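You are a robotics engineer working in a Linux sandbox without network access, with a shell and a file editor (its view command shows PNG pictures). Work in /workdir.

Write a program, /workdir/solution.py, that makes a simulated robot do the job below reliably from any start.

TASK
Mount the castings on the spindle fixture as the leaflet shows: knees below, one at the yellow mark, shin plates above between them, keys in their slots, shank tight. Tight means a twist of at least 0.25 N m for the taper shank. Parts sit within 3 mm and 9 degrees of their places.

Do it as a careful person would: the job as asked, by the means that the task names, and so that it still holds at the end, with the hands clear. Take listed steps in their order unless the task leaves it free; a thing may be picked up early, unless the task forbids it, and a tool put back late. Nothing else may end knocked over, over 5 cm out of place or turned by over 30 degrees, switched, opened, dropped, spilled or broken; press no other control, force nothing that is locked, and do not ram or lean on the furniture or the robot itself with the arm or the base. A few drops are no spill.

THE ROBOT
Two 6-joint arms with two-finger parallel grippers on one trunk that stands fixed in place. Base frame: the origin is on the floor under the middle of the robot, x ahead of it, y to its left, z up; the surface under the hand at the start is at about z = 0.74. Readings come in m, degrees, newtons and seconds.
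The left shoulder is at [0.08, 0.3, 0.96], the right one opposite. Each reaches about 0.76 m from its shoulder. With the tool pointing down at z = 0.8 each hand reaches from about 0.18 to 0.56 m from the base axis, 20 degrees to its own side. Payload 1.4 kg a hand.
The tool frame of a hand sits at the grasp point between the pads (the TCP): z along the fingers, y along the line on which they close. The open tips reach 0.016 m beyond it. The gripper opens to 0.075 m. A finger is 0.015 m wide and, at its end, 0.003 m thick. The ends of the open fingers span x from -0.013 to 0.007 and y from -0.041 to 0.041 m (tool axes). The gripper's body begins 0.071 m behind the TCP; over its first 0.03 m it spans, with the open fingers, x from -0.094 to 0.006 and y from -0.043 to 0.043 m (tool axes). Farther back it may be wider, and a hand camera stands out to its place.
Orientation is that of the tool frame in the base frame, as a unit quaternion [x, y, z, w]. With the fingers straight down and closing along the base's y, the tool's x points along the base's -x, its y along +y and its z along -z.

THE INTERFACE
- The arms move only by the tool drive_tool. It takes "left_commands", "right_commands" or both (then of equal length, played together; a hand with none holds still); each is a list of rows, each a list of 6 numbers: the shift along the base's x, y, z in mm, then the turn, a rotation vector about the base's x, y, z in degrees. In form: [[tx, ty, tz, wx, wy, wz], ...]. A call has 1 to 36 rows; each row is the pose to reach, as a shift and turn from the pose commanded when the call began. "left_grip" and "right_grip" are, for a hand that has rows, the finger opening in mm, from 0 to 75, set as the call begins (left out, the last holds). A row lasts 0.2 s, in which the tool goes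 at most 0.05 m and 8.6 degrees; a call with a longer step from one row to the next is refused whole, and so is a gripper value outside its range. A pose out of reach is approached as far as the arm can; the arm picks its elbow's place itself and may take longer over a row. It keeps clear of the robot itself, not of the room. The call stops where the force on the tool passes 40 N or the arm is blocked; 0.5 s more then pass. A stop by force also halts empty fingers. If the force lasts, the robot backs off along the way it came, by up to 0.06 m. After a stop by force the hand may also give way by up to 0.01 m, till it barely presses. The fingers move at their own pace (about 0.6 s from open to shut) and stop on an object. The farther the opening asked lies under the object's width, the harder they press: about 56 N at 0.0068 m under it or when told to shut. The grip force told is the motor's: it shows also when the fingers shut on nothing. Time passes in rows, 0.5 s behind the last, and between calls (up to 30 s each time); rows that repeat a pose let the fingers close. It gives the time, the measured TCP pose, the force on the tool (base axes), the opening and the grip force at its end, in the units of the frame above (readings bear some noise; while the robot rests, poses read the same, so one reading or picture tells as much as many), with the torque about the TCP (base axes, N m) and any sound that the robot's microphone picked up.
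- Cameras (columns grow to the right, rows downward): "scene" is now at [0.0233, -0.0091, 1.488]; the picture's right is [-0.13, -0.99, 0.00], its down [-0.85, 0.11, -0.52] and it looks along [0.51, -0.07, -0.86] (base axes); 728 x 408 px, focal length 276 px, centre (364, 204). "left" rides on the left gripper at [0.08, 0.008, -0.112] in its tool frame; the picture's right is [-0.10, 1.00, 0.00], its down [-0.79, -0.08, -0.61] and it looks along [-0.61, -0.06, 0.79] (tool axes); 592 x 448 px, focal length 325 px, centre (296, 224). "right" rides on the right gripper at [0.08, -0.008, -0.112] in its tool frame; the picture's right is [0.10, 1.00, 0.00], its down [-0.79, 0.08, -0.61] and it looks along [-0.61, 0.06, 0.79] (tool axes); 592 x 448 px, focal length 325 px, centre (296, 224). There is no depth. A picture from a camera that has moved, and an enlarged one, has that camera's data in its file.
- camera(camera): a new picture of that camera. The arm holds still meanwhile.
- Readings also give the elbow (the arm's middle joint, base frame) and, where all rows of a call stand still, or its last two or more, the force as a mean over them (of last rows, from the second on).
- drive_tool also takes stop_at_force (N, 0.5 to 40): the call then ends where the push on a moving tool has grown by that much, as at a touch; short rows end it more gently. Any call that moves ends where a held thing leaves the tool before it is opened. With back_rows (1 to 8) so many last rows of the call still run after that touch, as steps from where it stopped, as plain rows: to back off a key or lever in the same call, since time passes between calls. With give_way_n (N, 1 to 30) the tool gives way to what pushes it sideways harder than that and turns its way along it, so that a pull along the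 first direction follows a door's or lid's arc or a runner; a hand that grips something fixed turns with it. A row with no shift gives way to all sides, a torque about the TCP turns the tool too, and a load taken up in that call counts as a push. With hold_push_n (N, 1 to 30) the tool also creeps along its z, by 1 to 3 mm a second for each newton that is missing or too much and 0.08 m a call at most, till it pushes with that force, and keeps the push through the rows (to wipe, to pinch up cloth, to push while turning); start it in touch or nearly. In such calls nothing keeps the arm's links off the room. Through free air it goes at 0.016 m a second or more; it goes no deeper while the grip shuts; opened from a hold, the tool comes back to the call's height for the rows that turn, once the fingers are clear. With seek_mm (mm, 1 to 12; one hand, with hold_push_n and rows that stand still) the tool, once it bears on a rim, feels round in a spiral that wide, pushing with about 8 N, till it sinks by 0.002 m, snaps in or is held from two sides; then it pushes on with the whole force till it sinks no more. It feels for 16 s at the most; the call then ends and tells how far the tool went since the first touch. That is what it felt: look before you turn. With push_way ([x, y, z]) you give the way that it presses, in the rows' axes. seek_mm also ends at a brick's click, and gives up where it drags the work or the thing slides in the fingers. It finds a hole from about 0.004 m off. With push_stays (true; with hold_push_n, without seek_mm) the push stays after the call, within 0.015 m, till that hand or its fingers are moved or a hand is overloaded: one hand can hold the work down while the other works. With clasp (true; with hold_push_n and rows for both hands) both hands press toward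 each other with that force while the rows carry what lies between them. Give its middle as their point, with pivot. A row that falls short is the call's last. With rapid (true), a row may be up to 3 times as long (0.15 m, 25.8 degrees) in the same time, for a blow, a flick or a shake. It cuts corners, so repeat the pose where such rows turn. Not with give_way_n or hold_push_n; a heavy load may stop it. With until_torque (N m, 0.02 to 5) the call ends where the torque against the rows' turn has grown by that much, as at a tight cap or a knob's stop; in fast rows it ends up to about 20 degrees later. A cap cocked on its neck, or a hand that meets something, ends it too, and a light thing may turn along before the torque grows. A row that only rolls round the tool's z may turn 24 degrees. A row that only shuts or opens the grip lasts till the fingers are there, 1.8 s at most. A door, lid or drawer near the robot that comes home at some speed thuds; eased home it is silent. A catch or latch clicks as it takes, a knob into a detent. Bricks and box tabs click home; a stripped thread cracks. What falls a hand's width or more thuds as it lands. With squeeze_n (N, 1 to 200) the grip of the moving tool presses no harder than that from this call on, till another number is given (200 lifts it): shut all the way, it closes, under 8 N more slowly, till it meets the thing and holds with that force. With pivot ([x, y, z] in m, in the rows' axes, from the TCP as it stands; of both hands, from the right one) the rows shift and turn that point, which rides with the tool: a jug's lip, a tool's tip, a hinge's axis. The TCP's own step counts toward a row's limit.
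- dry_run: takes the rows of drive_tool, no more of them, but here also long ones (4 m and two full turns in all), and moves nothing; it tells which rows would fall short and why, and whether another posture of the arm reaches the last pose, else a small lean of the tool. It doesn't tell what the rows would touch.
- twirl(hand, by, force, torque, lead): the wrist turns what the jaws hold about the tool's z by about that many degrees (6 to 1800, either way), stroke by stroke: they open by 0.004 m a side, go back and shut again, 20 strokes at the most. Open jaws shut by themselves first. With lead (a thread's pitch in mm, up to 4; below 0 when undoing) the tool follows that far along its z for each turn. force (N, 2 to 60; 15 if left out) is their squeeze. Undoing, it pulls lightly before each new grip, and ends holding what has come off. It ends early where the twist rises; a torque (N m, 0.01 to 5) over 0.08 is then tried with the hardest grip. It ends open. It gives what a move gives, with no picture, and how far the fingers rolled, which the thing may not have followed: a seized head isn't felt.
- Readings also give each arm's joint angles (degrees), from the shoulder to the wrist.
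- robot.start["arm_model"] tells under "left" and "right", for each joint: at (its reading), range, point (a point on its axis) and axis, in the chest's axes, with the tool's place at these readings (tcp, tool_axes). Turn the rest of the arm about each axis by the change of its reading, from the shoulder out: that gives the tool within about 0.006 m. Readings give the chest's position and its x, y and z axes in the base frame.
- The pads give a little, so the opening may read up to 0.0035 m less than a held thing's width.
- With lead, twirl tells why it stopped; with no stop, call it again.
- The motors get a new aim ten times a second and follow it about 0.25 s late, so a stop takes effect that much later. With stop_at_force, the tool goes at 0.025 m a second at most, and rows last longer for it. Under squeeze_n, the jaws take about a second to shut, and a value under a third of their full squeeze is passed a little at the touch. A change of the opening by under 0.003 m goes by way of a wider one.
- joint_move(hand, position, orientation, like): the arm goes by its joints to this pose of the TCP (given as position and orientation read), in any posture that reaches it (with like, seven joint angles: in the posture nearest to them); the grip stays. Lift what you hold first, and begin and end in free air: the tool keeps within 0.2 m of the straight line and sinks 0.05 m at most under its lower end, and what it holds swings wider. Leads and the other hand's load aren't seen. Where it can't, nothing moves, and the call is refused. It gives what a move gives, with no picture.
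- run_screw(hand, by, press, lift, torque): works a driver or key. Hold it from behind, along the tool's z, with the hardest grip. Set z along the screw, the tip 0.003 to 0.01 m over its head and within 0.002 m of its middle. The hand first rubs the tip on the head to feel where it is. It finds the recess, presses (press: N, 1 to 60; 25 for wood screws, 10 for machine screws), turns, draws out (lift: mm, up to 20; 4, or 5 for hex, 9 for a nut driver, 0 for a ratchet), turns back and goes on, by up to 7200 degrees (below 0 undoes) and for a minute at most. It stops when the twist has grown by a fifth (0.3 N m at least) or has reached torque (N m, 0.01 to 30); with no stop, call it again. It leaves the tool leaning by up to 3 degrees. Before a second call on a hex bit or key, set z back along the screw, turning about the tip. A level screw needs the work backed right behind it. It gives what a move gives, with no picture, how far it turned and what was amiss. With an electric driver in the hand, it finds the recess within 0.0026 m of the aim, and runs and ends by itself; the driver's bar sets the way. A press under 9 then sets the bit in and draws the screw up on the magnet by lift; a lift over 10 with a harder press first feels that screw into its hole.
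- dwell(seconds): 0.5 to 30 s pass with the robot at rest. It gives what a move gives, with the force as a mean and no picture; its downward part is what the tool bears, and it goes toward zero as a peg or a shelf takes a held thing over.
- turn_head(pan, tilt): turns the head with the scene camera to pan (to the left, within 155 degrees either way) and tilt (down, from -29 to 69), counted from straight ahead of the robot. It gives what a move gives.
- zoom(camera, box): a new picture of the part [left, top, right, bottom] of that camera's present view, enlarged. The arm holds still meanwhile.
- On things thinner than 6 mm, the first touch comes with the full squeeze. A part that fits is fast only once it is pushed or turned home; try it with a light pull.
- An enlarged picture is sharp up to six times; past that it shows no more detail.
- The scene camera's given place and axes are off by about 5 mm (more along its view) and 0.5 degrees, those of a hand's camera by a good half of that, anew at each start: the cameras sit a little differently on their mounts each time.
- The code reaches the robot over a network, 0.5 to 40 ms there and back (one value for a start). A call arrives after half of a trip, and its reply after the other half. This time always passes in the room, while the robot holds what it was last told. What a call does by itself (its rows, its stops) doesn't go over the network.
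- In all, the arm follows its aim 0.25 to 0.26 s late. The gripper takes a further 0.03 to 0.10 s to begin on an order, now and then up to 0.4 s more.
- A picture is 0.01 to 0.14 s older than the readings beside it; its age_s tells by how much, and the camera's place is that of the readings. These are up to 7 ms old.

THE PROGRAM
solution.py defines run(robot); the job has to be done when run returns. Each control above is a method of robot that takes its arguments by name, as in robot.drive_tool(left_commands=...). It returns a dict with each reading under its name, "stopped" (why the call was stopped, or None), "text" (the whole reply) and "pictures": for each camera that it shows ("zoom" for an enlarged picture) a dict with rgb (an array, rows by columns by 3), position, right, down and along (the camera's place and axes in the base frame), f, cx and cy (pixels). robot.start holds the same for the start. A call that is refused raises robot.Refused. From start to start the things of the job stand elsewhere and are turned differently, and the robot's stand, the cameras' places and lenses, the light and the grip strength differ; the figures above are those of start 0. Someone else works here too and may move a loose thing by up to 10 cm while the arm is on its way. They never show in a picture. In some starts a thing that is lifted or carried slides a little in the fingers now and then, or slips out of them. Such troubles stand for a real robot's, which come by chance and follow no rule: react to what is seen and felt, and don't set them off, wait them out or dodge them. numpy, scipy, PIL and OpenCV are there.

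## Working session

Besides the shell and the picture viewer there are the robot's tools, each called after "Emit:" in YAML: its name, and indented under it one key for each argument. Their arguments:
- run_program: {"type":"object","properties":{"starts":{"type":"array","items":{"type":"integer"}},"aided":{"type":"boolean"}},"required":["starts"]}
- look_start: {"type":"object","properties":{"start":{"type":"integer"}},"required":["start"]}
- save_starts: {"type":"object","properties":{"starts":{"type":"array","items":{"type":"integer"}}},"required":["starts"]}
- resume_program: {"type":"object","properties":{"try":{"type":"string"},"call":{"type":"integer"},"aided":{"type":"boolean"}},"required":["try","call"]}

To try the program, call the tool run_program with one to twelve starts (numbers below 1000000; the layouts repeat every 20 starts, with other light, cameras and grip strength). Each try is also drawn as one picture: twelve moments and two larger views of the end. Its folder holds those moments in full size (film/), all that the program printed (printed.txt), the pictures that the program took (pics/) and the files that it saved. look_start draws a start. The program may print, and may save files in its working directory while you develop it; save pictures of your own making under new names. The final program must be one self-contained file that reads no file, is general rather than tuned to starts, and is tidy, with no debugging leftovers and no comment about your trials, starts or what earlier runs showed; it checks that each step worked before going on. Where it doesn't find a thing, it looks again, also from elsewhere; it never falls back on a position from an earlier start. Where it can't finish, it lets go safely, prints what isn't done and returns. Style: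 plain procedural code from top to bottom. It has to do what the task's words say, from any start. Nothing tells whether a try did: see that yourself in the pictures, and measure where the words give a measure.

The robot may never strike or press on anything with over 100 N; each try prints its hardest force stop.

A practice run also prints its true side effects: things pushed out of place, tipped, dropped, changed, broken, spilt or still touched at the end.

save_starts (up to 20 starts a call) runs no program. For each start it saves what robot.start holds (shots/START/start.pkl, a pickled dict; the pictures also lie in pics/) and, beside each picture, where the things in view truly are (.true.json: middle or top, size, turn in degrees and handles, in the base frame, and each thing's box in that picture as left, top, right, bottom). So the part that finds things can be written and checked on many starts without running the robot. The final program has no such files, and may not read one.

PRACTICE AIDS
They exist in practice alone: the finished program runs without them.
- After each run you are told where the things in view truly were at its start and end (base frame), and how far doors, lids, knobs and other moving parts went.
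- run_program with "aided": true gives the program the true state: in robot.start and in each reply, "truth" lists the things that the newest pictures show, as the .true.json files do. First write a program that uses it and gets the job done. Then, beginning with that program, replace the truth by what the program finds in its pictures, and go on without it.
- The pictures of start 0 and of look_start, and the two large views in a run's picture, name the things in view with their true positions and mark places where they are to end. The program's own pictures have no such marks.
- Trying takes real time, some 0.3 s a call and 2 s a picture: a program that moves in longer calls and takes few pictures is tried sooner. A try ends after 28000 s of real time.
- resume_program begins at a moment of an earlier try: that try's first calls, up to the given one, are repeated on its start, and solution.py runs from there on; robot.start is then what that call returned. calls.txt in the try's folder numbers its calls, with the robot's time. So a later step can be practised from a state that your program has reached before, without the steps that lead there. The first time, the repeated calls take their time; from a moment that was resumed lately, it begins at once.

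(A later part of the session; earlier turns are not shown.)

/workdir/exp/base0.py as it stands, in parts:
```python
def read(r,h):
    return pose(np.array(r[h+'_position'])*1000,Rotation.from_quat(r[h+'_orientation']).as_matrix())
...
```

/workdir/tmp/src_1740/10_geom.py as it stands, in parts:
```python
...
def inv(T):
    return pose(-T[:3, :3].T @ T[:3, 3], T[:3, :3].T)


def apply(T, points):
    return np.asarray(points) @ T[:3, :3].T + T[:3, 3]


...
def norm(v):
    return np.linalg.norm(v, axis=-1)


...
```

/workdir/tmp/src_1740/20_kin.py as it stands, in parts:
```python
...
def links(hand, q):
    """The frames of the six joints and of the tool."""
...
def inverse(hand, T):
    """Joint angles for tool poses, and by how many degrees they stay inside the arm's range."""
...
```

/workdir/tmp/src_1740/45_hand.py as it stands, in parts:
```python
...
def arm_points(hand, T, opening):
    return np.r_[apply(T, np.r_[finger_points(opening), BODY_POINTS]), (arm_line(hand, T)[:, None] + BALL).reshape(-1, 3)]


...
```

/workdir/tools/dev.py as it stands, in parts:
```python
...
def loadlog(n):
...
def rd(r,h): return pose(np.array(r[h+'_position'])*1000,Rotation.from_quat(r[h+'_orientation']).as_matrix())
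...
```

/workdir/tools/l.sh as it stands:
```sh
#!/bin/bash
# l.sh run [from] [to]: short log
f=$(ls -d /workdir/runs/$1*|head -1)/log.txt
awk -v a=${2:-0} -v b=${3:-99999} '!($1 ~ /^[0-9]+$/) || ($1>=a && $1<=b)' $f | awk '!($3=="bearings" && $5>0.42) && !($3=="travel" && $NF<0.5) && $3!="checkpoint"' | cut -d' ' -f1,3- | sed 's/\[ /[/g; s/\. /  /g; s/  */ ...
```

```bash
cd /workdir && cat tools/dev.py | head -60; cat > tmp/q.py <<'E'
exec(open('/workdir/tools/dev.py').read())
L=loadlog('023_start20')
for n,name,kw,o,dt in L:
    if n in (358,359,360,361,503,504,505,510,511,528):
        print(n,name,{k:(len(v),np.round(v[-1])) if 'comm' in k else v for k,v in kw.items()})
        print('   ',[l for l in o['text'].split('\n') if 'reach' in l or 'joint' in l])
E
timeout 100 python3 tmp/q.py; awk '$1>=355 && $1<=364 || $1>=500 && $1<=512' runs/023_start20/log.txt | cut -c1-200
```

```text
import os
os.environ['OPENBLAS_NUM_THREADS']='1'
import glob,pickle,sys,os,time
os.chdir('/workdir')
for f in sorted(glob.glob('src/*.py')): exec(compile(open(f).read(),f,'exec'))
np.set_printoptions(precision=2,suppress=True,linewidth=170)
def rundir(n): return glob.glob(f'runs/{n:03d}_*')[0] if isinstance(n,int) else glob.glob('runs/%03d_start%d'%n)[0]
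def loadlog(n):
    d=rundir(n); f=open(d+'/log.pkl','rb'); L=[]
    try:
        while 1: L.append(pickle.load(f))
    except Exception: pass
    files=sorted([x for x in glob.glob(d+'/pics/*.png')],key=lambda x:int(os.path.basename(x).split('_')[0]))
    first=int(os.path.basename(files[0]).split('_')[0]) if L[0][3]['pictures'] else -1
    for k,p in L[0][3]['pictures'].items(): p['file']=d+f'/pics/{first:03d}_{k}.png'
    files=[x for x in files if int(os.path.basename(x).split('_')[0])!=first]
    for e in L[1:]:
        for k,p in e[3]['pictures'].items(): p['file']=files.pop(0) if files else None
    return L
def mkview(p):
    return dict(rgb=cv2.imread(p['file'])[:,:,::-1].copy() if 'rgb' not in p else p['rgb'],f=p['f'],centre=np.array([p['cx'],p['cy']])-0.5,levels={},hands=[],
       T=pose(np.array(p['position'])*1000,Rotation.from_matrix(np.array([p['right'],p['down'],p['along']]).T).as_matrix()))
def rd(r,h): return pose(np.array(r[h+'_position'])*1000,Rotation.from_quat(r[h+'_orientation']).as_matrix())
def views(n):
    V={}
    for k,name,kw,r,dt in loadlog(n):
        if 'left_position' in r: state=r; hist=(hist if k else [])+[r]
        for c,p in r['pictures'].items():
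            v=mkview(p); v['reply']=r; v['state']=state; v['hist']=hist; v['call']=k; v['cam']=kw.get('camera',c); i=int(os.path.basename(p['file']).split('_')[0]); V[i if k else c]=v
    return V
def draw(v,things,others=(),crop=None,size=440,col=(0,255,0),text=None):
    P,W=outline(v,things,others,3000); px=project(v,P); im=v['rgb'][:,:,::-1]
    if crop and len(px):
        c=(px.min(0)+px.max(0))/2; h=(px.max(0)-px.min(0)).max()/2*crop; s=size/2/h
        im=cv2.warpAffine(im,np.array([[s,0,size/2-s*c[0]],[0,s,size/2-s*c[1]]]),(size,size),flags=cv2.INTER_CUBIC); px=(px-c)*s+size/2
    im=im.copy()
    for u,w in px.round().astype(int):
        if 0<=w<im.shape[0] and 0<=u<im.shape[1]: im[w,u]=col
    if text: cv2.putText(im,text,(3,14),0,0.5,(0,255,255),1)
    return im
def sheet(ims,cols,out='tmp/a.png'):
    H=max(i.shape[0] for i in ims);W=max(i.shape[1] for i in ims);cols=min(cols,len(ims));rows=(len(ims)+cols-1)//cols
    M=np.zeros((rows*H,cols*W,3),np.uint8)
    for k,i in enumerate(ims): M[(k//cols)*H:(k//cols)*H+i.shape[0],(k%cols)*W:(k%cols)*W+i.shape[1]]=i
    cv2.imwrite(out,M)
def back(v,px,z):
    d=v['T'][:3,:3]@np.r_[(np.array(px)-v['centre'])/v['f'],1]; o=v['T'][:3,3]; return o+d*(z-o[2])/d[2]
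def mosaic(n):
    V=views(n); T=[V[i] for i in V if isinstance(i,int)][1:7]
    return dict(T[0],rgb=np.vstack([np.hstack([t['rgb'] for t in T[k:k+3]]) for k in (0,3)]),levels={}),T
SURV=[(9,s) for s in range(12)]+[(10,s) for s in (13,15,16,17)]
def mosaic(n):
    V=views(n); return stitched([V[i] for i in V if isinstance(i,int)][1:7])
def yaw(T): return np.arctan2(T[1,0],T[0,0])/RAD
def desc(p): return '(%.0f,%.0f,%.0f y%.0f t%.0f)%.2f'%(*middle(p),yaw(p['T']),np.arccos(min(p['T'][2,2],1))/RAD,p.get('score',0))
cv2.setNumThreads(1)
VERB=[0]
def log(*a,**k):
    if VERB[0]: print(*[round(x,2) if isinstance(x,float) else x for x in a])
def loadv(d,n):
357 618 survey [] #54
357 618 MOVE 9 bush r goal 4.66 24 [482.9 68.8 756.6] tilt 40.0
357 618 watch left 4.72 11.16
357 618 travel left [ 468. 199.6 1048. ] lack 0.0
358 626 travel right [478.1 71.1 816.3] lack 0.0
359 632 !! drive_tool None []
360 634 travel right [478.1 71.1 816.3] lack 0.0
361 634 !! drive_tool None []
362 636 travel right [478.1 71.1 816.3] lack 0.0
363 637 !! drive_tool None []
364 639 NOTE failed
364 639 checkpoint
364 639 MOVE 9 bush l stop 5.15 19 [434.3 285.7 757.3] tilt 0.0
364 639 watch right 2.47 inf
364 639 travel right [ 304. -102.1 864.7] lack 0.0
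502 860 bearings left 0.59 [-0.2 0.8 0.3] [ 0.1 -0.1 -0.1] reach 2.29
502 860 bearings right 0.59 [-0.9 -0.4 -0.8] [-0.1 0.1 -0.1] reach 4.07
502 860 measure shin 0.64 [ 0.2 -0.4 1.2] [ 0.3 -0.7 1.9] #78
502 860 PLACED shin [ 0.5 -0.3 1.2] [ 0.3 -0.7 1.9]
502 860 checkpoint
502 860 MOVE 13 shin r goal 0.35 59.0 [513.9 159. 770.9] tilt 54.85
502 860 watch left 6.01 15.19
502 860 travel left [ 380.9 6.1 1117.5] lack 0.0
503 862 travel right [511.4 158.7 835.7] lack 1.87
504 864 !! drive_tool None []
505 865 !! drive_tool None []
505 865 travel right [511.4 158.7 835.7] lack 1.93
506 866 !! drive_tool None []
507 867 !! drive_tool None []
507 867 travel right [511.4 158.7 835.7] lack 1.93
508 868 !! drive_tool None []
509 869 !! drive_tool None []
509 869 NOTE failed
509 869 checkpoint
509 869 MOVE 13 shin l goal 0.45 36.8 [513. 244.3 771. ] tilt 45.43
509 869 watch right 3.21 inf
509 869 travel right [ 358.4 -279. 1020.4] lack 0.29
510 870 !! drive_tool None []
511 871 !! drive_tool None []
511 871 travel right [ 358.4 -279. 1020.4] lack 0.31
512 872 !! drive_tool None []Traceback (most recent call last):
  File "/workdir/tmp/q.py", line 2, in <module>
    L=loadlog('023_start20')
  File "<string>", line 9, in loadlog
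  File "<string>", line 7, in rundir
TypeError: %d format: a real number is required, not str
```

```bash
cd /workdir && cat > tmp/q.py <<'E'
exec(open('/workdir/tools/dev.py').read())
L=loadlog((23,20))
for n,name,kw,o,dt in L:
    if n in (359,361,504,505,510,511,528,691,694):
        print(n,name,{k:(len(v),np.round(v[-1])) if 'comm' in k else v for k,v in kw.items()})
        print('   ',[l for l in o['text'].split('\n') if 'reach' in l or 'joint' in l or 'position' in l and 'chest' not in l])
E
timeout 100 python3 tmp/q.py
```

```text
359 drive_tool {'right_commands': (32, array([ 318.,  684., -186.,  -16.,  -15.,   47.])), 'right_grip': 48.4}
    ['left_position: [0.4644, 0.1825, 1.0513]', 'left_joint angles: [2.6, 11.8, 0.0, 85.4, 52.3, 42.5, -52.5]', 'right_position: [0.4534, 0.0354, 0.9276]', 'right_joint angles: [48.6, 50.3, 0.0, 47.7, 68.6, 129.2, 68.7]', 'right hand out of reach, approached as far as the arm can: row 28 (row 28: the arm would meet the other arm; short by 0.005 m and 0.0 degrees)', "right joints allow a turn about the tool's z of: [40.0, 0.0]"]
361 drive_tool {'right_commands': (7, array([  50.,   44., -155.,   -0.,    0.,    0.])), 'right_grip': 48.4}
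    ['left_position: [0.4644, 0.1825, 1.0514]', 'left_joint angles: [2.6, 11.8, 0.0, 85.4, 52.3, 42.5, -52.5]', 'right_position: [0.4446, 0.0335, 0.9326]', 'right_joint angles: [49.2, 49.0, 0.0, 48.9, 69.9, 129.1, 69.5]', 'right hand out of reach, approached as far as the arm can: row 2 (row 2: the arm would meet the other arm; short by 0.008 m and 0.0 degrees)', "right joints allow a turn about the tool's z of: [40.0, 0.0]"]
504 drive_tool {'right_commands': (10, array([ -53.,  252., -128.,    2.,  -14.,    4.])), 'right_grip': 75.0}
    ['left_position: [0.376, -0.0126, 1.1272]', 'left_joint angles: [42.9, 25.3, 0.0, 42.7, 75.8, 81.9, -12.4]', 'right_position: [0.5711, -0.0228, 0.9302]', 'right_joint angles: [33.1, 43.9, 0.0, 63.8, 30.6, 111.5, 19.7]', 'right hand out of reach, approached as far as the arm can: row 4 (row 4: the arm would meet the other arm; short by 0.032 m and 2.0 degrees)', "right joints allow a turn about the tool's z of: [100.0, 0.0]"]
505 drive_tool {'right_commands': (5, array([-30., -16.,  45.,  -0.,  -0.,  -0.]))}
    ['left_position: [0.376, -0.0127, 1.1272]', 'left_joint angles: [42.9, 25.3, 0.0, 42.7, 75.8, 81.9, -12.4]', 'right_position: [0.5711, -0.0228, 0.9302]', 'right_joint angles: [33.1, 43.9, 0.0, 63.8, 30.6, 111.5, 19.7]', 'right hand out of reach, approached as far as the arm can: row 1 (row 1: the arm would meet the other arm; short by 0.014 m and 1.0 degrees)', "right joints allow a turn about the tool's z of: [100.0, 0.0]"]
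510 drive_tool {'right_commands': (14, array([-219., -265.,   86.,    5.,   -7.,   46.])), 'right_grip': 75.0}
    ['left_position: [0.3759, -0.0128, 1.1273]', 'left_joint angles: [42.9, 25.3, 0.0, 42.6, 75.8, 81.9, -12.4]', 'right_position: [0.5715, -0.0219, 0.9294]', 'right_joint angles: [33.2, 44.3, 0.0, 63.3, 30.9, 111.5, 19.8]', 'right hand out of reach, approached as far as the arm can: row 1 (row 1: the arm would meet the other arm; short by 0.023 m and 1.0 degrees)', "right joints allow a turn about the tool's z of: [100.0, 0.0]"]
511 drive_tool {'right_commands': (5, array([-29., -15.,  45.,  -0.,  -0.,  -0.]))}
    ['left_position: [0.3759, -0.0128, 1.1273]', 'left_joint angles: [42.9, 25.3, 0.0, 42.6, 75.8, 81.9, -12.4]', 'right_position: [0.5718, -0.0224, 0.9298]', 'right_joint angles: [33.1, 44.3, 0.0, 63.3, 30.9, 111.5, 19.7]', 'right hand out of reach, approached as far as the arm can: row 1 (row 1: the arm would meet the other arm; short by 0.014 m and 0.0 degrees)', "right joints allow a turn about the tool's z of: [100.0, 0.0]"]
528 drive_tool {'left_commands': (36, array([ -49., -404.,  150.,   -9.,    0.,   52.]))}
    ['left_position: [0.4685, 0.058, 1.07]', 'left_joint angles: [30.3, 33.9, 0.0, 41.5, 74.3, 83.7, -20.5]', 'left hand out of reach, approached as far as the arm can: row 21 (row 21: the arm would meet the other arm; short by 0.018 m and 3.0 degrees)', 'right_position: [0.5721, -0.0222, 0.9302]', 'right_joint angles: [33.1, 44.3, 0.0, 63.1, 30.9, 111.5, 19.8]', "left joints allow a turn about the tool's z of: [0.0, -10.0]"]
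691 drive_tool {'right_commands': (6, array([ 0., -1., 40., -0.,  0.,  0.]))}
    ['left_position: [0.4996, 0.0661, 1.0103]', 'left_joint angles: [15.9, 35.7, 0.0, 59.7, 61.5, 39.0, -62.3]', 'right_position: [0.4942, -0.0975, 0.9761]', 'right_joint angles: [37.2, 47.7, 0.0, 44.2, 85.3, 140.8, 84.6]', 'right hand out of reach, approached as far as the arm can: row 5 (row 5: the arm would meet the other arm; short by 0.005 m and 0.0 degrees)', "right joints allow a turn about the tool's z of: [30.0, 0.0]"]
694 drive_tool {'right_commands': (30, array([ -51., -162.,   81.,    2.,   -5.,  120.])), 'right_grip': 75.0}
    ['left_position: [0.4996, 0.0661, 1.0103]', 'left_joint angles: [15.9, 35.7, 0.0, 59.7, 61.5, 39.0, -62.3]', 'right_position: [0.4946, -0.0971, 0.9759]', 'right_joint angles: [37.2, 47.8, 0.0, 44.0, 85.3, 140.8, 84.7]', 'right hand out of reach, approached as far as the arm can: row 1 (row 1: the arm would meet the other arm; short by 0.025 m and 5.0 degrees)', "right joints allow a turn about the tool's z of: [30.0, 0.0]"]
```

```bash
cd /workdir && cat > tmp/q.py <<'E'
exec(open('/workdir/tools/dev.py').read())
L=loadlog((23,20))
def segs(h,T):
    F=links(h,inverse(h,T)[0]); p=[f[:3,3] for f in F]
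    return dict(up=(p[1],p[2]),fore=(p[2],p[3]),wr=(p[3],p[4]),hand=(p[4],p[6]),cam=(apply(T,(0,0,-112)),apply(T,(80,0,-112))))
def dist(a,b):
    A,B=np.linspace(*a,40),np.linspace(*b,40); d=norm(A[:,None]-B); i,j=np.unravel_index(d.argmin(),d.shape); return round(d.min()),round(i/39,1),round(j/39,1)
for n,name,kw,o,dt in L:
    if 'other arm' in o['text']:
        l,r=rd(o,'left'),rd(o,'right'); a,b=segs('left',l),segs('right',r)
        print(n,'gap %.0f'%cKDTree(arm_points('left',l,75)).query(arm_points('right',r,75))[0].min(),[(int(d[0]),float(d[1]),float(d[2]),i,j) for d,i,j in sorted((dist(a[i],b[j]),i,j) for i in a for j in b)[:4]])
    elif 'reach' in o['text']: print(n,[l for l in o['text'].split('\n') if 'reach' in l])
E
timeout 100 python3 tmp/q.py; grep -c '!!' runs/*/log.txt | grep -v ':0'
```

```text
359 gap 60 [(137, 1.0, 0.2, 'hand', 'hand'), (142, 1.0, 1.0, 'hand', 'wr'), (144, 1.0, 0.0, 'hand', 'cam'), (185, 0.8, 1.0, 'hand', 'fore')]
361 gap 63 [(142, 1.0, 0.3, 'hand', 'hand'), (148, 1.0, 1.0, 'hand', 'wr'), (149, 1.0, 0.0, 'hand', 'cam'), (190, 0.8, 1.0, 'hand', 'fore')]
363 gap 64 [(141, 1.0, 0.2, 'hand', 'hand'), (145, 1.0, 1.0, 'hand', 'wr'), (150, 1.0, 0.0, 'hand', 'cam'), (185, 0.9, 1.0, 'hand', 'fore')]
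504 gap 20 [(69, 1.0, 0.9, 'hand', 'fore'), (76, 1.0, 0.0, 'hand', 'wr'), (118, 1.0, 0.0, 'hand', 'hand'), (158, 0.0, 0.8, 'cam', 'fore')]
505 gap 20 [(69, 1.0, 0.9, 'hand', 'fore'), (76, 1.0, 0.0, 'hand', 'wr'), (118, 1.0, 0.0, 'hand', 'hand'), (158, 0.0, 0.8, 'cam', 'fore')]
506 gap 20 [(69, 1.0, 0.9, 'hand', 'fore'), (76, 1.0, 0.0, 'hand', 'wr'), (118, 1.0, 0.0, 'hand', 'hand'), (158, 0.0, 0.8, 'cam', 'fore')]
507 gap 20 [(69, 1.0, 0.9, 'hand', 'fore'), (76, 1.0, 0.0, 'hand', 'wr'), (118, 1.0, 0.0, 'hand', 'hand'), (158, 0.0, 0.8, 'cam', 'fore')]
508 gap 20 [(69, 1.0, 0.9, 'hand', 'fore'), (76, 1.0, 0.0, 'hand', 'wr'), (118, 1.0, 0.0, 'hand', 'hand'), (158, 0.0, 0.8, 'cam', 'fore')]
509 gap 20 [(69, 1.0, 0.9, 'hand', 'fore'), (76, 1.0, 0.0, 'hand', 'wr'), (118, 1.0, 0.0, 'hand', 'hand'), (158, 0.0, 0.8, 'cam', 'fore')]
510 gap 20 [(68, 1.0, 0.9, 'hand', 'fore'), (76, 1.0, 0.0, 'hand', 'wr'), (119, 1.0, 0.0, 'hand', 'hand'), (158, 0.0, 0.8, 'cam', 'fore')]
511 gap 20 [(68, 1.0, 0.9, 'hand', 'fore'), (76, 1.0, 0.0, 'hand', 'wr'), (119, 1.0, 0.0, 'hand', 'hand'), (158, 0.0, 0.8, 'cam', 'fore')]
512 gap 20 [(68, 1.0, 0.9, 'hand', 'fore'), (76, 1.0, 0.0, 'hand', 'wr'), (119, 1.0, 0.0, 'hand', 'hand'), (158, 0.0, 0.8, 'cam', 'fore')]
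513 gap 20 [(68, 1.0, 0.9, 'hand', 'fore'), (76, 1.0, 0.0, 'hand', 'wr'), (119, 1.0, 0.0, 'hand', 'hand'), (158, 0.0, 0.8, 'cam', 'fore')]
514 gap 20 [(68, 1.0, 0.9, 'hand', 'fore'), (76, 1.0, 0.0, 'hand', 'wr'), (119, 1.0, 0.0, 'hand', 'hand'), (158, 0.0, 0.8, 'cam', 'fore')]
515 gap 20 [(68, 1.0, 0.9, 'hand', 'fore'), (76, 1.0, 0.0, 'hand', 'wr'), (119, 1.0, 0.0, 'hand', 'hand'), (158, 0.0, 0.8, 'cam', 'fore')]
516 gap 20 [(68, 1.0, 0.9, 'hand', 'fore'), (76, 1.0, 0.0, 'hand', 'wr'), (119, 1.0, 0.0, 'hand', 'hand'), (158, 0.0, 0.8, 'cam', 'fore')]
518 gap 25 [(87, 1.0, 0.0, 'hand', 'hand'), (87, 1.0, 1.0, 'hand', 'wr'), (111, 1.0, 0.0, 'hand', 'cam'), (114, 0.8, 1.0, 'hand', 'fore')]
528 gap 2 [(84, 1.0, 0.0, 'hand', 'hand'), (84, 1.0, 1.0, 'hand', 'wr'), (107, 1.0, 0.0, 'hand', 'cam'), (118, 0.7, 1.0, 'hand', 'fore')]
530 gap 4 [(77, 1.0, 0.0, 'hand', 'wr'), (77, 1.0, 1.0, 'hand', 'fore'), (110, 1.0, 0.0, 'hand', 'hand'), (171, 0.1, 0.0, 'cam', 'wr')]
532 gap 9 [(73, 1.0, 1.0, 'hand', 'fore'), (74, 1.0, 0.0, 'hand', 'wr'), (132, 1.0, 0.0, 'hand', 'hand'), (175, 0.3, 0.8, 'cam', 'fore')]
534 gap 16 [(74, 1.0, 1.0, 'hand', 'fore'), (75, 1.0, 0.0, 'hand', 'wr'), (125, 1.0, 0.0, 'hand', 'hand'), (177, 0.0, 0.8, 'cam', 'fore')]
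535 gap 16 [(74, 1.0, 1.0, 'hand', 'fore'), (75, 1.0, 0.0, 'hand', 'wr'), (126, 1.0, 0.0, 'hand', 'hand'), (177, 0.0, 0.8, 'cam', 'fore')]
536 gap 16 [(74, 1.0, 1.0, 'hand', 'fore'), (75, 1.0, 0.0, 'hand', 'wr'), (126, 1.0, 0.0, 'hand', 'hand'), (177, 0.0, 0.8, 'cam', 'fore')]
537 gap 16 [(74, 1.0, 1.0, 'hand', 'fore'), (75, 1.0, 0.0, 'hand', 'wr'), (126, 1.0, 0.0, 'hand', 'hand'), (177, 0.0, 0.8, 'cam', 'fore')]
538 gap 16 [(74, 1.0, 1.0, 'hand', 'fore'), (75, 1.0, 0.0, 'hand', 'wr'), (126, 1.0, 0.0, 'hand', 'hand'), (177, 0.0, 0.8, 'cam', 'fore')]
539 gap 16 [(74, 1.0, 1.0, 'hand', 'fore'), (75, 1.0, 0.0, 'hand', 'wr'), (126, 1.0, 0.0, 'hand', 'hand'), (177, 0.0, 0.8, 'cam', 'fore')]
540 gap 10 [(89, 1.0, 0.0, 'hand', 'hand'), (89, 1.0, 1.0, 'hand', 'wr'), (124, 0.8, 1.0, 'hand', 'fore'), (124, 1.0, 0.0, 'hand', 'cam')]
691 gap 37 [(110, 1.0, 0.6, 'hand', 'cam'), (134, 1.0, 0.4, 'hand', 'hand'), (149, 0.8, 1.0, 'hand', 'wr'), (192, 0.0, 0.0, 'cam', 'hand')]
694 gap 37 [(109, 1.0, 0.6, 'hand', 'cam'), (133, 1.0, 0.4, 'hand', 'hand'), (148, 0.8, 1.0, 'hand', 'wr'), (192, 0.0, 0.0, 'cam', 'hand')]
724 gap 59 [(138, 1.0, 0.1, 'hand', 'hand'), (139, 1.0, 1.0, 'hand', 'wr'), (161, 1.0, 0.0, 'hand', 'cam'), (185, 1.0, 1.0, 'hand', 'fore')]
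727 gap 55 [(134, 1.0, 0.1, 'hand', 'hand'), (135, 1.0, 1.0, 'hand', 'wr'), (157, 1.0, 0.0, 'hand', 'cam'), (181, 1.0, 1.0, 'hand', 'fore')]
739 gap 61 [(133, 0.2, 1.0, 'hand', 'hand'), (139, 1.0, 1.0, 'wr', 'hand'), (145, 0.0, 1.0, 'cam', 'hand'), (188, 1.0, 1.0, 'fore', 'hand')]
740 gap 61 [(133, 0.2, 1.0, 'hand', 'hand'), (139, 1.0, 1.0, 'wr', 'hand'), (145, 0.0, 1.0, 'cam', 'hand'), (188, 1.0, 1.0, 'fore', 'hand')]
755 ['right hand out of reach, approached as far as the arm can: row 3 (row 3: joint 6 at its end (1 is at the shoulder); short by 0.002 m and 4.0 degrees)']
756 ['right hand out of reach, approached as far as the arm can: row 1 (row 1: joint 6 at its end (1 is at the shoulder); short by 0.008 m and 5.0 degrees)']
810 gap 62 [(135, 0.2, 1.0, 'hand', 'hand'), (141, 1.0, 1.0, 'wr', 'hand'), (146, 0.0, 1.0, 'cam', 'hand'), (192, 1.0, 1.0, 'fore', 'hand')]
811 gap 61 [(134, 0.2, 1.0, 'hand', 'hand'), (139, 1.0, 1.0, 'wr', 'hand'), (145, 0.0, 1.0, 'cam', 'hand'), (190, 1.0, 1.0, 'fore', 'hand')]
826 gap 58 [(137, 1.0, 0.1, 'hand', 'hand'), (139, 1.0, 1.0, 'hand', 'wr'), (158, 1.0, 0.0, 'hand', 'cam'), (188, 1.0, 1.0, 'hand', 'fore')]
827 gap 58 [(137, 1.0, 0.1, 'hand', 'hand'), (139, 1.0, 1.0, 'hand', 'wr'), (158, 1.0, 0.0, 'hand', 'cam'), (188, 1.0, 1.0, 'hand', 'fore')]
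828 gap 56 [(135, 1.0, 0.1, 'hand', 'hand'), (136, 1.0, 1.0, 'hand', 'wr'), (156, 1.0, 0.0, 'hand', 'cam'), (186, 1.0, 1.0, 'hand', 'fore')]
829 gap 56 [(135, 1.0, 0.1, 'hand', 'hand'), (136, 1.0, 1.0, 'hand', 'wr'), (156, 1.0, 0.0, 'hand', 'cam'), (186, 1.0, 1.0, 'hand', 'fore')]
842 ['right hand out of reach, approached as far as the arm can: row 3 (row 3: joint 6 at its end (1 is at the shoulder); short by 0.004 m and 10.0 degrees)']
843 ['right hand out of reach, approached as far as the arm can: row 1 (row 1: joint 6 at its end (1 is at the shoulder); short by 0.005 m and 4.0 degrees)']
849 gap 56 [(129, 1.0, 0.3, 'hand', 'hand'), (133, 1.0, 0.0, 'hand', 'cam'), (137, 1.0, 1.0, 'hand', 'wr'), (182, 0.8, 1.0, 'hand', 'fore')]
850 gap 56 [(131, 1.0, 0.3, 'hand', 'hand'), (137, 1.0, 0.0, 'hand', 'cam'), (144, 1.0, 1.0, 'hand', 'wr'), (192, 0.8, 1.0, 'hand', 'fore')]
runs/011_start17/log.txt:7
runs/013_start17/log.txt:1
runs/014_start17/log.txt:16
runs/016_start17/log.txt:2
runs/019_start4/log.txt:1
runs/020_start17/log.txt:3
runs/021_start24/log.txt:2
runs/021_start26/log.txt:2
runs/023_start20/log.txt:45
```

```bash
cd /workdir && cat > tmp/q.py <<'E'
exec(open('/workdir/tools/dev.py').read())
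for run in ((23,20),(23,22),(11,17),(14,17),(16,17),(20,17),(21,24),(21,26)):
  L=loadlog(run); last=None; ok=[]
  for n,name,kw,o,dt in L:
    if 'left_position' not in o: continue
    l,r=rd(o,'left'),rd(o,'right'); A,B=arm_points('left',l,o['left_grip_width']*1000),arm_points('right',r,o['right_grip_width']*1000)
    d,i=cKDTree(A).query(B); j=d.argmin()
    if 'other arm' in o['text']:
        s='gap %.0f L %s R %s'%(d[j],apply(inv(l),A[i[j]]).round(),apply(inv(r),B[j]).round())
        if s!=last: print(run,n,[k[0] for k in kw if 'comm' in k],s,'op %.0f %.0f'%(o['left_grip_width']*1000,o['right_grip_width']*1000))
        last=s
    else: ok.append((round(d[j]),n,str(apply(inv(l),A[i[j]]).round()),str(apply(inv(r),B[j]).round())))
  print('OK',run,[x for x in sorted(ok) if x[0]<62][::4][:8])
E
timeout 200 python3 tmp/q.py
```

```text
(23, 20) 359 ['r'] gap 60 L [-34. -46. -17.] R [ -39.   39. -171.] op 75 48
(23, 20) 361 ['r'] gap 63 L [-34. -46. -17.] R [ -40.   40. -165.] op 75 48
(23, 20) 363 ['r'] gap 64 L [-27. -45. -12.] R [ -39.   40. -164.] op 75 48
(23, 20) 504 ['r'] gap 20 L [-10. -39.   8.] R [   4.  -27. -288.] op 75 75
(23, 20) 510 ['r'] gap 20 L [-10. -39.   8.] R [   4.  -27. -287.] op 75 75
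(23, 20) 516 ['l'] gap 19 L [-23. -27.  -5.] R [ -10.  -25. -291.] op 53 75
(23, 20) 518 ['l'] gap 26 L [-94. -43. -57.] R [ -74.   -3. -260.] op 53 75
(23, 20) 528 ['l'] gap 17 L [-71. -36. -47.] R [ -70.   10. -226.] op 34 75
(23, 20) 530 ['l'] gap 18 L [  7. -17.  13.] R [ -68.   11. -243.] op 34 75
(23, 20) 532 ['l'] gap 18 L [  0. -17.  16.] R [ -61.  -17. -273.] op 34 75
(23, 20) 534 ['r'] gap 19 L [ -4. -17.  16.] R [ -42.   -7. -269.] op 34 75
(23, 20) 535 ['r'] gap 18 L [ -4. -17.  16.] R [ -42.   -7. -269.] op 34 75
(23, 20) 536 ['r'] gap 19 L [ -4. -17.  16.] R [ -42.   -7. -269.] op 34 75
(23, 20) 540 ['l'] gap 28 L [  1. -19.  14.] R [ -54.   38. -158.] op 34 75
(23, 20) 691 ['r'] gap 37 L [-94. -53. -57.] R [ -30.   33. -184.] op 75 53
(23, 20) 724 ['r'] gap 59 L [  1. -39.  14.] R [ -68.   32. -162.] op 75 39
(23, 20) 727 ['r'] gap 55 L [  1. -39.  14.] R [ -67.   30. -154.] op 75 53
(23, 20) 739 ['l'] gap 61 L [ -39.  -39. -159.] R [ 1. 39. 14.] op 39 75
(23, 20) 810 ['l'] gap 62 L [ -39.  -39. -158.] R [-4. 37. 16.] op 40 75
(23, 20) 811 ['l'] gap 61 L [ -39.  -39. -158.] R [-4. 37. 16.] op 40 75
(23, 20) 826 ['r'] gap 58 L [  1. -39.  14.] R [ -58.   36. -158.] op 75 39
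(23, 20) 828 ['r'] gap 56 L [  1. -39.  14.] R [ -59.   36. -158.] op 75 53
(23, 20) 849 ['l'] gap 56 L [-34. -46. -17.] R [ -34.  -39. -162.] op 75 53
(23, 20) 850 ['r'] gap 58 L [-34. -46. -17.] R [ -50.  -39. -165.] op 75 57
OK (23, 20) [(22, 533, '[ -4. -17.  16.]', '[ -44.  -10. -271.]'), (31, 272, '[  0. -12.  16.]', '[  7. -25.  13.]'), (33, 796, '[-17. -38.   1.]', '[ -32.   35. -182.]'), (37, 689, '[-94. -53. -57.]', '[ -58.   30. -207.]'), (49, 862, '[ -7. -39.  12.]', '[  79.   20. -129.]'), (57, 859, '[ -4. -38.  16.]', '[  79.   20. -129.]'), (60, 225, '[-94. -48. -57.]', '[ -4. -38.  16.]'), (61, 140, '[-94. -25. -57.]', '[-10.  38.   8.]')]
OK (23, 22) [(18, 463, '[  7. -24.  13.]', '[-4. -5. 16.]'), (20, 645, '[ 7. -6.  1.]', '[  7. -24.  13.]'), (24, 460, '[  7. -32.  13.]', '[-4. -5. 16.]'), (25, 375, '[ 7. -5. 13.]', '[-4. 25. 16.]'), (29, 372, '[ 7. -5. 13.]', '[-4. 33. 16.]'), (32, 707, '[ 7. -6.  1.]', '[ 0. 34. 16.]'), (49, 648, '[ 7. 12. 13.]', '[  0. -24.  16.]'), (51, 454, '[ 0. 32. 16.]', '[ 7.  5. 13.]')]
OK (11, 17) []
OK (14, 17) []
OK (16, 17) []
OK (20, 17) [(32, 64, '[-23. -38.  -5.]', '[  91.   13. -129.]'), (44, 75, '[ -4. -38.  16.]', '[  79.   20. -129.]'), (46, 70, '[ -7. -39.  12.]', '[  91.   16. -104.]'), (46, 119, '[ -4. -38.  16.]', '[  79.   20. -129.]'), (47, 99, '[ -4. -38.  16.]', '[  79.   20. -129.]'), (47, 114, '[ -4. -38.  16.]', '[  79.   20. -129.]'), (48, 80, '[ -4. -38.  16.]', '[  79.   20. -129.]'), (48, 129, '[ -4. -38.  16.]', '[  79.   20. -129.]')]
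OK (21, 24) [(37, 64, '[  0. -38.  16.]', '[  79.   20. -129.]')]
OK (21, 26) [(61, 43, '[-4. 37. 16.]', '[-94.  49. -57.]')]
```

```bash
cd /workdir && cat > tmp/q.py <<'E'
exec(open('/workdir/tools/dev.py').read())
L=loadlog((23,20)); last=None; ok=[]
for n,name,kw,o,dt in L:
    if 'left_position' not in o: continue
    l,r=rd(o,'left'),rd(o,'right'); A,B=arm_points('left',l,o['left_grip_width']*1000),arm_points('right',r,o['right_grip_width']*1000)
    d,i=cKDTree(A).query(B); j=d.argmin()
    if 'other arm' in o['text'] or d[j]<45:
        h,T,p=('left',l,B[j]) if apply(inv(l),A[i[j]])[2]<-140 else ('right',r,A[i[j]])
        F=links(h,inverse(h,T)[0])
        s='gap %.0f %s in4 %s in5 %s'%(d[j],h,(apply(inv(F[3]),p)-74*Z).round(),apply(inv(F[4]),p).round())
        if s!=last: print(n,'X' if 'other arm' in o['text'] else 'ok',s)
        last=s
E
timeout 200 python3 tmp/q.py; ls runs/023_start20/film | head -20
```

```text
268 ok gap 37 right in4 [ 40. 199.  43.] in5 [ 40.  61. 195.]
269 ok gap 36 right in4 [ 40. 198.  42.] in5 [ 40.  62. 193.]
270 ok gap 32 right in4 [ 39. 198.  41.] in5 [ 39.  63. 192.]
271 ok gap 32 right in4 [ 38. 199.  42.] in5 [ 38.  63. 193.]
272 ok gap 31 right in4 [ 41. 199.  48.] in5 [ 41.  61. 195.]
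359 X gap 60 right in4 [-92.  32.  16.] in5 [-92.  35.  -8.]
361 X gap 63 right in4 [-97.  26.  20.] in5 [-97.  33.  -1.]
363 X gap 64 right in4 [-98.  26.  19.] in5 [-98.  32.  -2.]
504 X gap 20 right in4 [  58.   56. -117.] in5 [  58.    9. -129.]
505 X gap 20 right in4 [  58.   55. -117.] in5 [  58.    9. -129.]
506 X gap 20 right in4 [  58.   56. -117.] in5 [  58.    9. -129.]
507 X gap 20 right in4 [  58.   55. -117.] in5 [  58.    9. -129.]
510 X gap 20 right in4 [  58.   55. -118.] in5 [  58.    8. -130.]
511 X gap 20 right in4 [  59.   55. -118.] in5 [  59.    8. -130.]
516 X gap 19 right in4 [  38.   53. -124.] in5 [  38.    4. -135.]
518 X gap 26 right in4 [ -21.   46. -101.] in5 [ -21.    6. -110.]
528 X gap 17 right in4 [-39.  35. -53.] in5 [-39.  13. -63.]
529 ok gap 42 right in4 [-46.  63. -88.] in5 [ -46.   26. -105.]
530 X gap 18 right in4 [-42.  36. -76.] in5 [-42.   6. -84.]
531 ok gap 29 right in4 [-26.  57. -79.] in5 [-26.  24. -95.]
532 X gap 18 right in4 [ -23.   26. -118.] in5 [ -23.  -19. -119.]
533 ok gap 22 right in4 [  -5.   46. -113.] in5 [  -5.    2. -122.]
534 X gap 19 right in4 [  -6.   46. -105.] in5 [  -6.    4. -114.]
535 X gap 18 right in4 [  -6.   45. -105.] in5 [  -6.    3. -114.]
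536 X gap 19 right in4 [  -6.   45. -105.] in5 [  -6.    3. -114.]
538 X gap 19 right in4 [  -6.   45. -105.] in5 [  -6.    3. -115.]
540 X gap 28 right in4 [-43.  44.  28.] in5 [-43.  51.  10.]
688 ok gap 39 right in4 [-57.  53. -30.] in5 [-57.  10. -60.]
689 ok gap 37 right in4 [-56.  51. -31.] in5 [-56.   9. -59.]
690 ok gap 36 right in4 [-56.  51. -31.] in5 [-56.   8. -59.]
691 X gap 37 right in4 [-57.  52.  -1.] in5 [-57.  32. -41.]
694 X gap 37 right in4 [-56.  52.  -1.] in5 [-56.  32. -41.]
724 X gap 59 right in4 [-91. -12.  38.] in5 [-91.  34.  20.]
727 X gap 55 right in4 [-86. -13.  38.] in5 [-86.  33.  22.]
739 X gap 61 left in4 [-83.   8.  54.] in5 [-83. -47.  28.]
796 ok gap 33 right in4 [-49.  49.  18.] in5 [-49.  45. -27.]
797 ok gap 31 right in4 [-46.  54.   2.] in5 [-46.  35. -42.]
798 ok gap 29 right in4 [-50.  45.  14.] in5 [-50.  38. -27.]
799 ok gap 30 right in4 [-43.  55. -42.] in5 [-43.  -0. -69.]
810 X gap 62 left in4 [-82.   7.  57.] in5 [-82. -49.  29.]
811 X gap 61 left in4 [-82.   7.  55.] in5 [-82. -47.  29.]
826 X gap 58 right in4 [-84.  -8.  48.] in5 [-84.  45.  21.]
827 X gap 58 right in4 [-84.  -7.  49.] in5 [-84.  45.  20.]
828 X gap 56 right in4 [-83.  -7.  47.] in5 [-83.  44.  19.]
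849 X gap 56 right in4 [-88.  30.  18.] in5 [-88.  35.  -4.]
850 X gap 58 right in4 [-86.  29.  35.] in5 [-86.  44.  12.]
00_0s.png
01_56s.png
02_112s.png
03_161s.png
04_236s.png
05_337s.png
06_469s.png
07_653s.png
08_898s.png
09_1050s.png
10_1228s.png
11_1417s.png
```

```bash
cd /workdir && python3 -c "
import cv2,numpy as np
ims=[cv2.imread('runs/023_start20/film/'+f) for f in ('09_1050s.png','10_1228s.png')]
print(ims[0].shape)
cv2.imwrite('tmp/a.png',np.hstack(ims))"
```

```text
(400, 640, 3)
```

View /workdir/tmp/a.png

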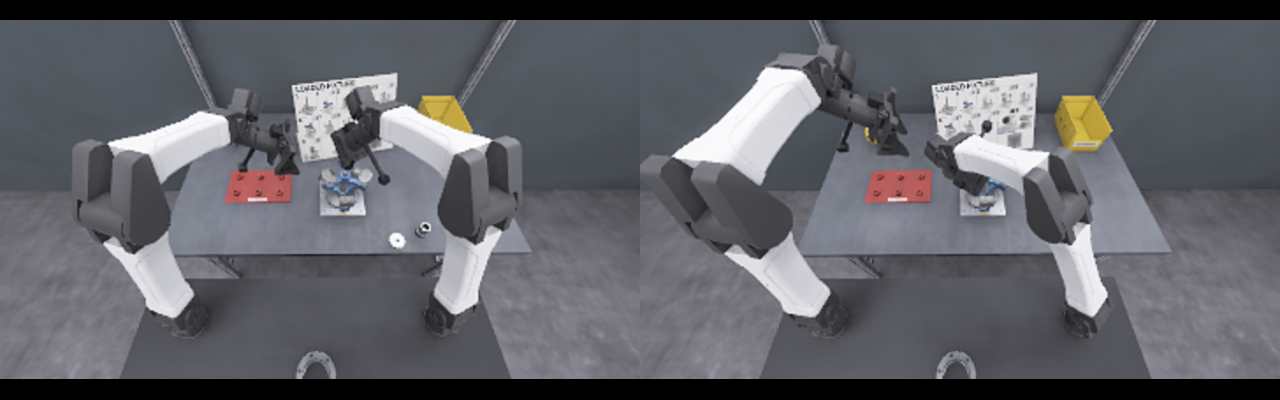

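```bash
cd /workdir && tools/l.sh 023_start22 140 345 | cut -c1-150
```

```text
140 measure bush 0.55 [0.8 -0.8 0.1] [-1.1 0.9 0.5] #19
140 PLACED bush [0.6 -1.1 0.1] [-1.1 0.9 0.5]
148 survey [] #20
148 MOVE 4 knee l stop 7.65 50.6 [635.4 280.8 781.9] tilt 34.71
148 watch right 2.51 9.53
151 measure knee 0.71 [-2.3 -0.9 1.1] [0.2 0.7 1.2] #21
154 pick off [0.7 -0.1 -1.4]
155 width 50.6 50.6 [0.3 0.9 -0.7]
156 lifted knee [-4.2 1 -3.7] [-0.2 -0.3 -0 0.2 -0.2 0.2]
161 measure bush 0.6 [-0.1 0 -0.2] [0.5 -0.5 -0.9] #22
161 measure knee 0.61 [2 -1.1 -0.2] [-0.9 -2.7 -0.4] #23
161 off [2.5 -0.9 23.7 -1.1 -1.9 0.3] [-0.1 -0.5 -0.8 -0.1 0.1 -0.2]
163 settled [0.7 0.1 20 -0.1 -0 -0.1]
164 down 12.7 [0.3 1.7 10 0.1 0.1 -0.1]
165 down -2.5 [1 0.6 0.9 -0 0.1 -0.1]
170 measure knee 0.53 [-5.1 1.6 0.4] [-2.4 -9.1 -1.2] #24
170 PLACED knee [0.1 0.2 0.8] [-2.4 -9.1 -1.2]
170 NOTE failed
170 MOVE 4 knee r stop 4.62 50.6 [477.7 -90 822.4] tilt 14.52
170 watch left 2.33 inf
173 measure knee 0.57 [-0.1 0.6 1.1] [-0.1 -0.4 0.3] #25
175 pick off [-0.3 0.6 0 ]
176 width 50.3 50.6 [0.5 1 -0.4]
176 NOTE way out [9 0 22.] 303.77 341.21
177 lifted knee [6.2 -1.5 -1.4] [-0.2 -0.4 0.2 0 -0 0.2]
181 measure bush 0.67 [-0.2 0 -0.2] [0.1 -0.1 0.4] #26
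181 measure knee 0.62 [0.6 1.1 -1 ] [-2.3 -1.5 1 ] #27
181 off [1.3 1.7 22.1 -2.1 -1.3 0.1] [-0 -0.6 0.2 -0.2 -0 0.2]
184 settled [1.7 0.1 22.9 0.3 -0.4 0.1]
185 down 14.89 [0.9 0.9 18.4 0.4 -0.7 -0.1]
186 eased [-3 -2 12.1 -0.6 0.8 0 ]
187 down 6.07 [-0.3 -1.1 6.3 -0.2 -0.1 0 ]
188 down -2.5 [0.4 -0.4 1.3 -0.1 -0.3 0.1]
193 measure knee 0.62 [0.2 -3.4 0.4] [8.4 -0.3 -0.8] #28
193 PLACED knee [0.4 1.4 0.7] [8.4 -0.3 -0.8]
193 NOTE failed
193 MOVE 4 knee r goal 1.16 48.0 [482.9 -95.2 822.3] tilt 50.23
193 watch left 3.81 5.1
196 measure knee 0.54 [-3 -0.2 0.7] [-0.7 -0.7 -1.1] #29
197 pick off [-0.9 0.5 0.6]
198 width 47.7 48.0 [-1.3 0.6 0.3]
199 lifted knee [-3.9 -1.2 -2.9] [-0 -0.3 0.1 -0.1 0.1 0.3]
204 measure bush 0.63 [0.3 0.3 -0.4] [-0.4 0.1 0.6] #30
204 measure knee 0.55 [3.1 1.9 -1.2] [-0.7 0 -0.7] #31
204 off [1.2 0.4 30.1 -0.6 0.2 -2.3] [-0 -0.5 -0.1 -1 -0.1 0 ]
207 settled [0.3 -0.6 25.8 0.1 0.1 0.1]
208 down 18.8 [-0.3 -0.9 18.1 0.2 -0.1 0 ]
209 down 12.08 [-0.3 -0.4 11.5 0.3 0.1 0 ]
210 down 2 [-0.3 -0.1 1.2 0.4 -0 0.1]
215 measure knee 0.58 [-0.4 -1.5 1.1] [1.2 0.1 0.7] #32
215 PLACED knee [-0.4 -0.8 1.1] [1.2 0.1 0.7]
215 MOVE 5 knee l stop 4.39 50.6 [637.4 108.6 781.5] tilt 40.15
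215 watch right 2.3 inf
218 measure knee 0.52 [1.4 -1 -1.4] [-1.7 -0.4 6 ] #33
220 pick off [0.2 0.8 1.5]
221 width 50.6 50.6 [1.6 1.6 1.9]
222 lifted knee [-3 3.1 -3.4] [-0 -0.4 0.3 -0.2 0 -0.1]
226 measure bush 0.54 [-0.3 -0.1 0.1] [-0 -0.5 -0.1] #34
226 measure knee 0.55 [-1.2 1.5 -0.5] [-2 -0.4 -1.7] #35
226 off [-3.5 1.5 21.6 -1.6 0.2 -2.3] [0.2 -0.3 -0.2 -0.5 0.2 0.2]
228 settled [-0.9 0.6 18.1 0.3 0.3 0.1]
229 down 12.1 [0.2 1.7 8.9 0.2 0.1 0.2]
230 down -2.5 [1.9 0.1 1.5 -0.1 -0.3 0.1]
235 measure knee 0.46 [0.2 -0.3 0.5] [1.4 -2.4 -1.3] #36
235 PLACED knee [1.6 0.5 0.5] [1.4 -2.4 -1.3]
235 MOVE 5 knee r goal 1.32 48.0 [482.3 -92.1 822.5] tilt 60.34
235 watch left 3.6 inf
238 measure knee 0.53 [-0.9 -1.2 0.7] [-0.9 1.2 -0.2] #37
242 pick off [0.6 -2.5 -1 ]
243 width 47.5 48.0 [0.5 -1.9 -0.9]
243 NOTE way out [9 0 22.] 294.74 333.81
244 lifted knee [5.8 -1.3 -4 ] [-0.1 -0.3 -0.1 0.1 0 0 ]
248 measure bush 0.6 [-2.4 0.7 0.6] [-0.4 0 0.8] #38
248 measure knee 0.58 [2.5 -0.7 0.1] [2.9 -1 -0 ] #39
248 off [8.6 -0.4 29.6 3.5 -0.8 -0.8] [0.1 -0.5 -0.5 -0.1 0.2 0.3]
251 settled [0.9 2.3 28.8 0.4 -0.4 -0.1]
252 down 20.81 [2.6 2.6 23 0.8 -0.8 -0.3]
253 down 17.01 [4.3 3.9 22.8 1.2 -1.3 -0.5]
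254 eased [1.6 1.9 22.8 0.6 -0.2 -0.2]
255 down 16.83 [4.7 2.7 23.3 0.9 -1.2 -0.4]
256 eased [-3.5 -1.1 9.3 0.4 2 0.1]
257 down 2.31 [1.2 -0.7 1.8 0.3 0.4 -0.1]
262 measure knee 0.61 [2.9 -1.1 0.2] [-0.1 -0 -0.5] #40
262 PLACED knee [2.9 -1.2 0.2] [-0.1 -0 -0.5]
262 NOTE failed
262 MOVE 5 knee l goal 1.0 48.0 [584.4 -29.1 816.7] tilt 60.5
262 watch right 2.63 inf
265 measure knee 0.56 [1.2 -0.3 0.7] [-0.9 -0.5 -1.6] #41
266 pick off [-0.9 -0.9 -0.2]
267 width 47.6 48.0 [-1.1 -0.3 -0.9]
267 NOTE way out [27 -9 22.] 471.22 534.21
268 lifted knee [11.1 -4.5 -26.2] [0.1 -0.1 -0.2 -0.1 0.1 0.1]
273 measure bush 0.55 [2.6 -1.1 -0.2] [0.5 0.4 -2.5] #42
273 measure knee 0.61 [-2.9 1.3 0.9] [1.5 2.2 1.8] #43
273 off [-8.6 3.2 28.8 1.3 2.2 4.6] [0.1 -0.3 -0.6 -0.9 0.2 0 ]
276 settled [-0.3 0.3 24.2 0.1 -0.1 -0.1]
277 down 18.21 [-0.3 0.5 16.7 0.3 0.3 -0 ]
278 down 2 [3.9 -2.3 13.6 -0.4 -1.3 0.3]
279 eased [-6.6 4.1 0.9 1.5 1.9 0.2]
284 bearings right 0.4 [-0.4 0.3 0 ] [0 0.2 0 ] reach 2.22
284 measure knee 0.53 [-2.9 2.6 1.5] [-2.9 0.2 1.5] #44
284 PLACED knee [-3 0.9 1.5] [-2.9 0.2 1.5]
284 NOTE failed
284 MOVE 5 knee l goal 3.0 48.0 [581.5 -26.7 817.8] tilt 59.87
284 watch right 1.93 1.93
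286 measure knee 0.56 [1.3 -0.8 -0 ] [-0.2 -0.6 -4 ] #45
288 pick off [0.4 -0.1 0.9]
289 width 47.9 48.0 [0.5 0.3 0.8]
289 NOTE way out [-9 0 22.] 576.13 684.5
290 lifted knee [-10.5 2.9 -6.6] [-0.1 -0.1 0.1 -0.5 -0.1 0 ]
295 bearings right 0.34 [0.1 0.3 0.1] [0 0 -0.] reach 1.92
295 measure bush 0.12 [-0.1 -2 -0.4] [0.2 0.1 1.4] #46
295 measure knee 0.6 [-3.9 1.6 -1.6] [1.7 1.6 3.9] #47
295 off [-1.3 0.1 34.8 2.2 0.6 3.2] [-0.2 -0.6 -0.1 0.1 -0.2 0.1]
298 settled [2.4 -1.5 30.1 -0.2 -0.4 -0.1]
299 down 22.08 [3.1 -2.3 29.6 -0.3 -0.7 0 ]
300 eased [-18.4 15.2 -4.3 3.8 5.4 0.6]
305 bearings right 0.37 [-0 0 0.1] [0 0 -0.] reach 1.74
305 measure knee 0.19 [-0.9 -0.5 -2.2] [-1.8 -2.6 3 ] #48
306 watch right 1.86 5.26
308 bearings right 0.41 [1.1 -1.3 -0.9] [-0.2 -0 -0.3] reach 5.2
309 watch right 4.65 5.32
312 watch right 3.92 8.0
315 measure knee 0.12 [1.3 5.8 -3.4] [-2.9 1.6 3 ] #49
315 NOTE failed
322 survey [('knee', 1)] #50
322 watch left 2.33 9.54
325 watch left 2.86 5.34
328 watch left 2.42 5.63
331 NOTE hunt knee [552.3 43.8 773 ] 0.6 [582.7 41.7 772.5] -0.94 #51
331 measure knee 0.54 [-0.1 0 -0 ] [-0.5 -0.5 -0.4] #52
331 MOVE 5 knee l stop 13.97 50.6 [596.5 207.6 772.3] tilt 30.05
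331 watch right 11.2 11.2
333 measure knee 0.45 [2.2 -1 -2.2] [-1.6 -0.8 -4.4] #53
335 pick off [-1.1 0.6 -1.3]
336 width 54.6 50.6 [1.8 -2.2 1.2]
338 NOTE failed
345 survey [('knee', 1)] #54
345 watch right 2.22 9.19
```

```bash
cd /workdir && timeout 100 python3 tools/v.py 023_start22 38,42 3 380; grep -n "PLACED bush" runs/023_start22/log.txt | cut -c1-100; awk '$1>=244 && $1<=248' runs/023_start22/log.txt | cut -c1-140
```

```text
94:97 199 PLACED bush [1.2 0.4 0.2] [ 0. -0.4 0.1]
119:120 234 PLACED bush [ 0.4 -0. 0. ] [ 0.5 -0.6 0.4]
142:140 261 PLACED bush [ 0.6 -1.1 0.1] [-1.1 0.9 0.5]
244 435 lifted knee [ 5.8 -1.3 -4. ] [-0.1 -0.3 -0.1 0.1 0. 0. ]
244 435 travel right [588. -31.1 858. ] lack 0.06
248 441 bearings left 0.57 [-3. -0. -0.4] [ 0.3 0.2 -0.2] reach 6.29
248 441 bearings right 0.56 [-2.6 0.1 1.8] [-0.2 -0.2 0.2] reach 5.12
248 441 measure bush 0.6 [-2.4 0.7 0.6] [-0.4 0. 0.8] #38
248 441 measure knee 0.58 [ 2.5 -0.7 0.1] [ 2.9 -1. -0. ] #39
248 441 off [ 8.6 -0.4 29.6 3.5 -0.8 -0.8] [ 0.1 -0.5 -0.5 -0.1 0.2 0.3]
```

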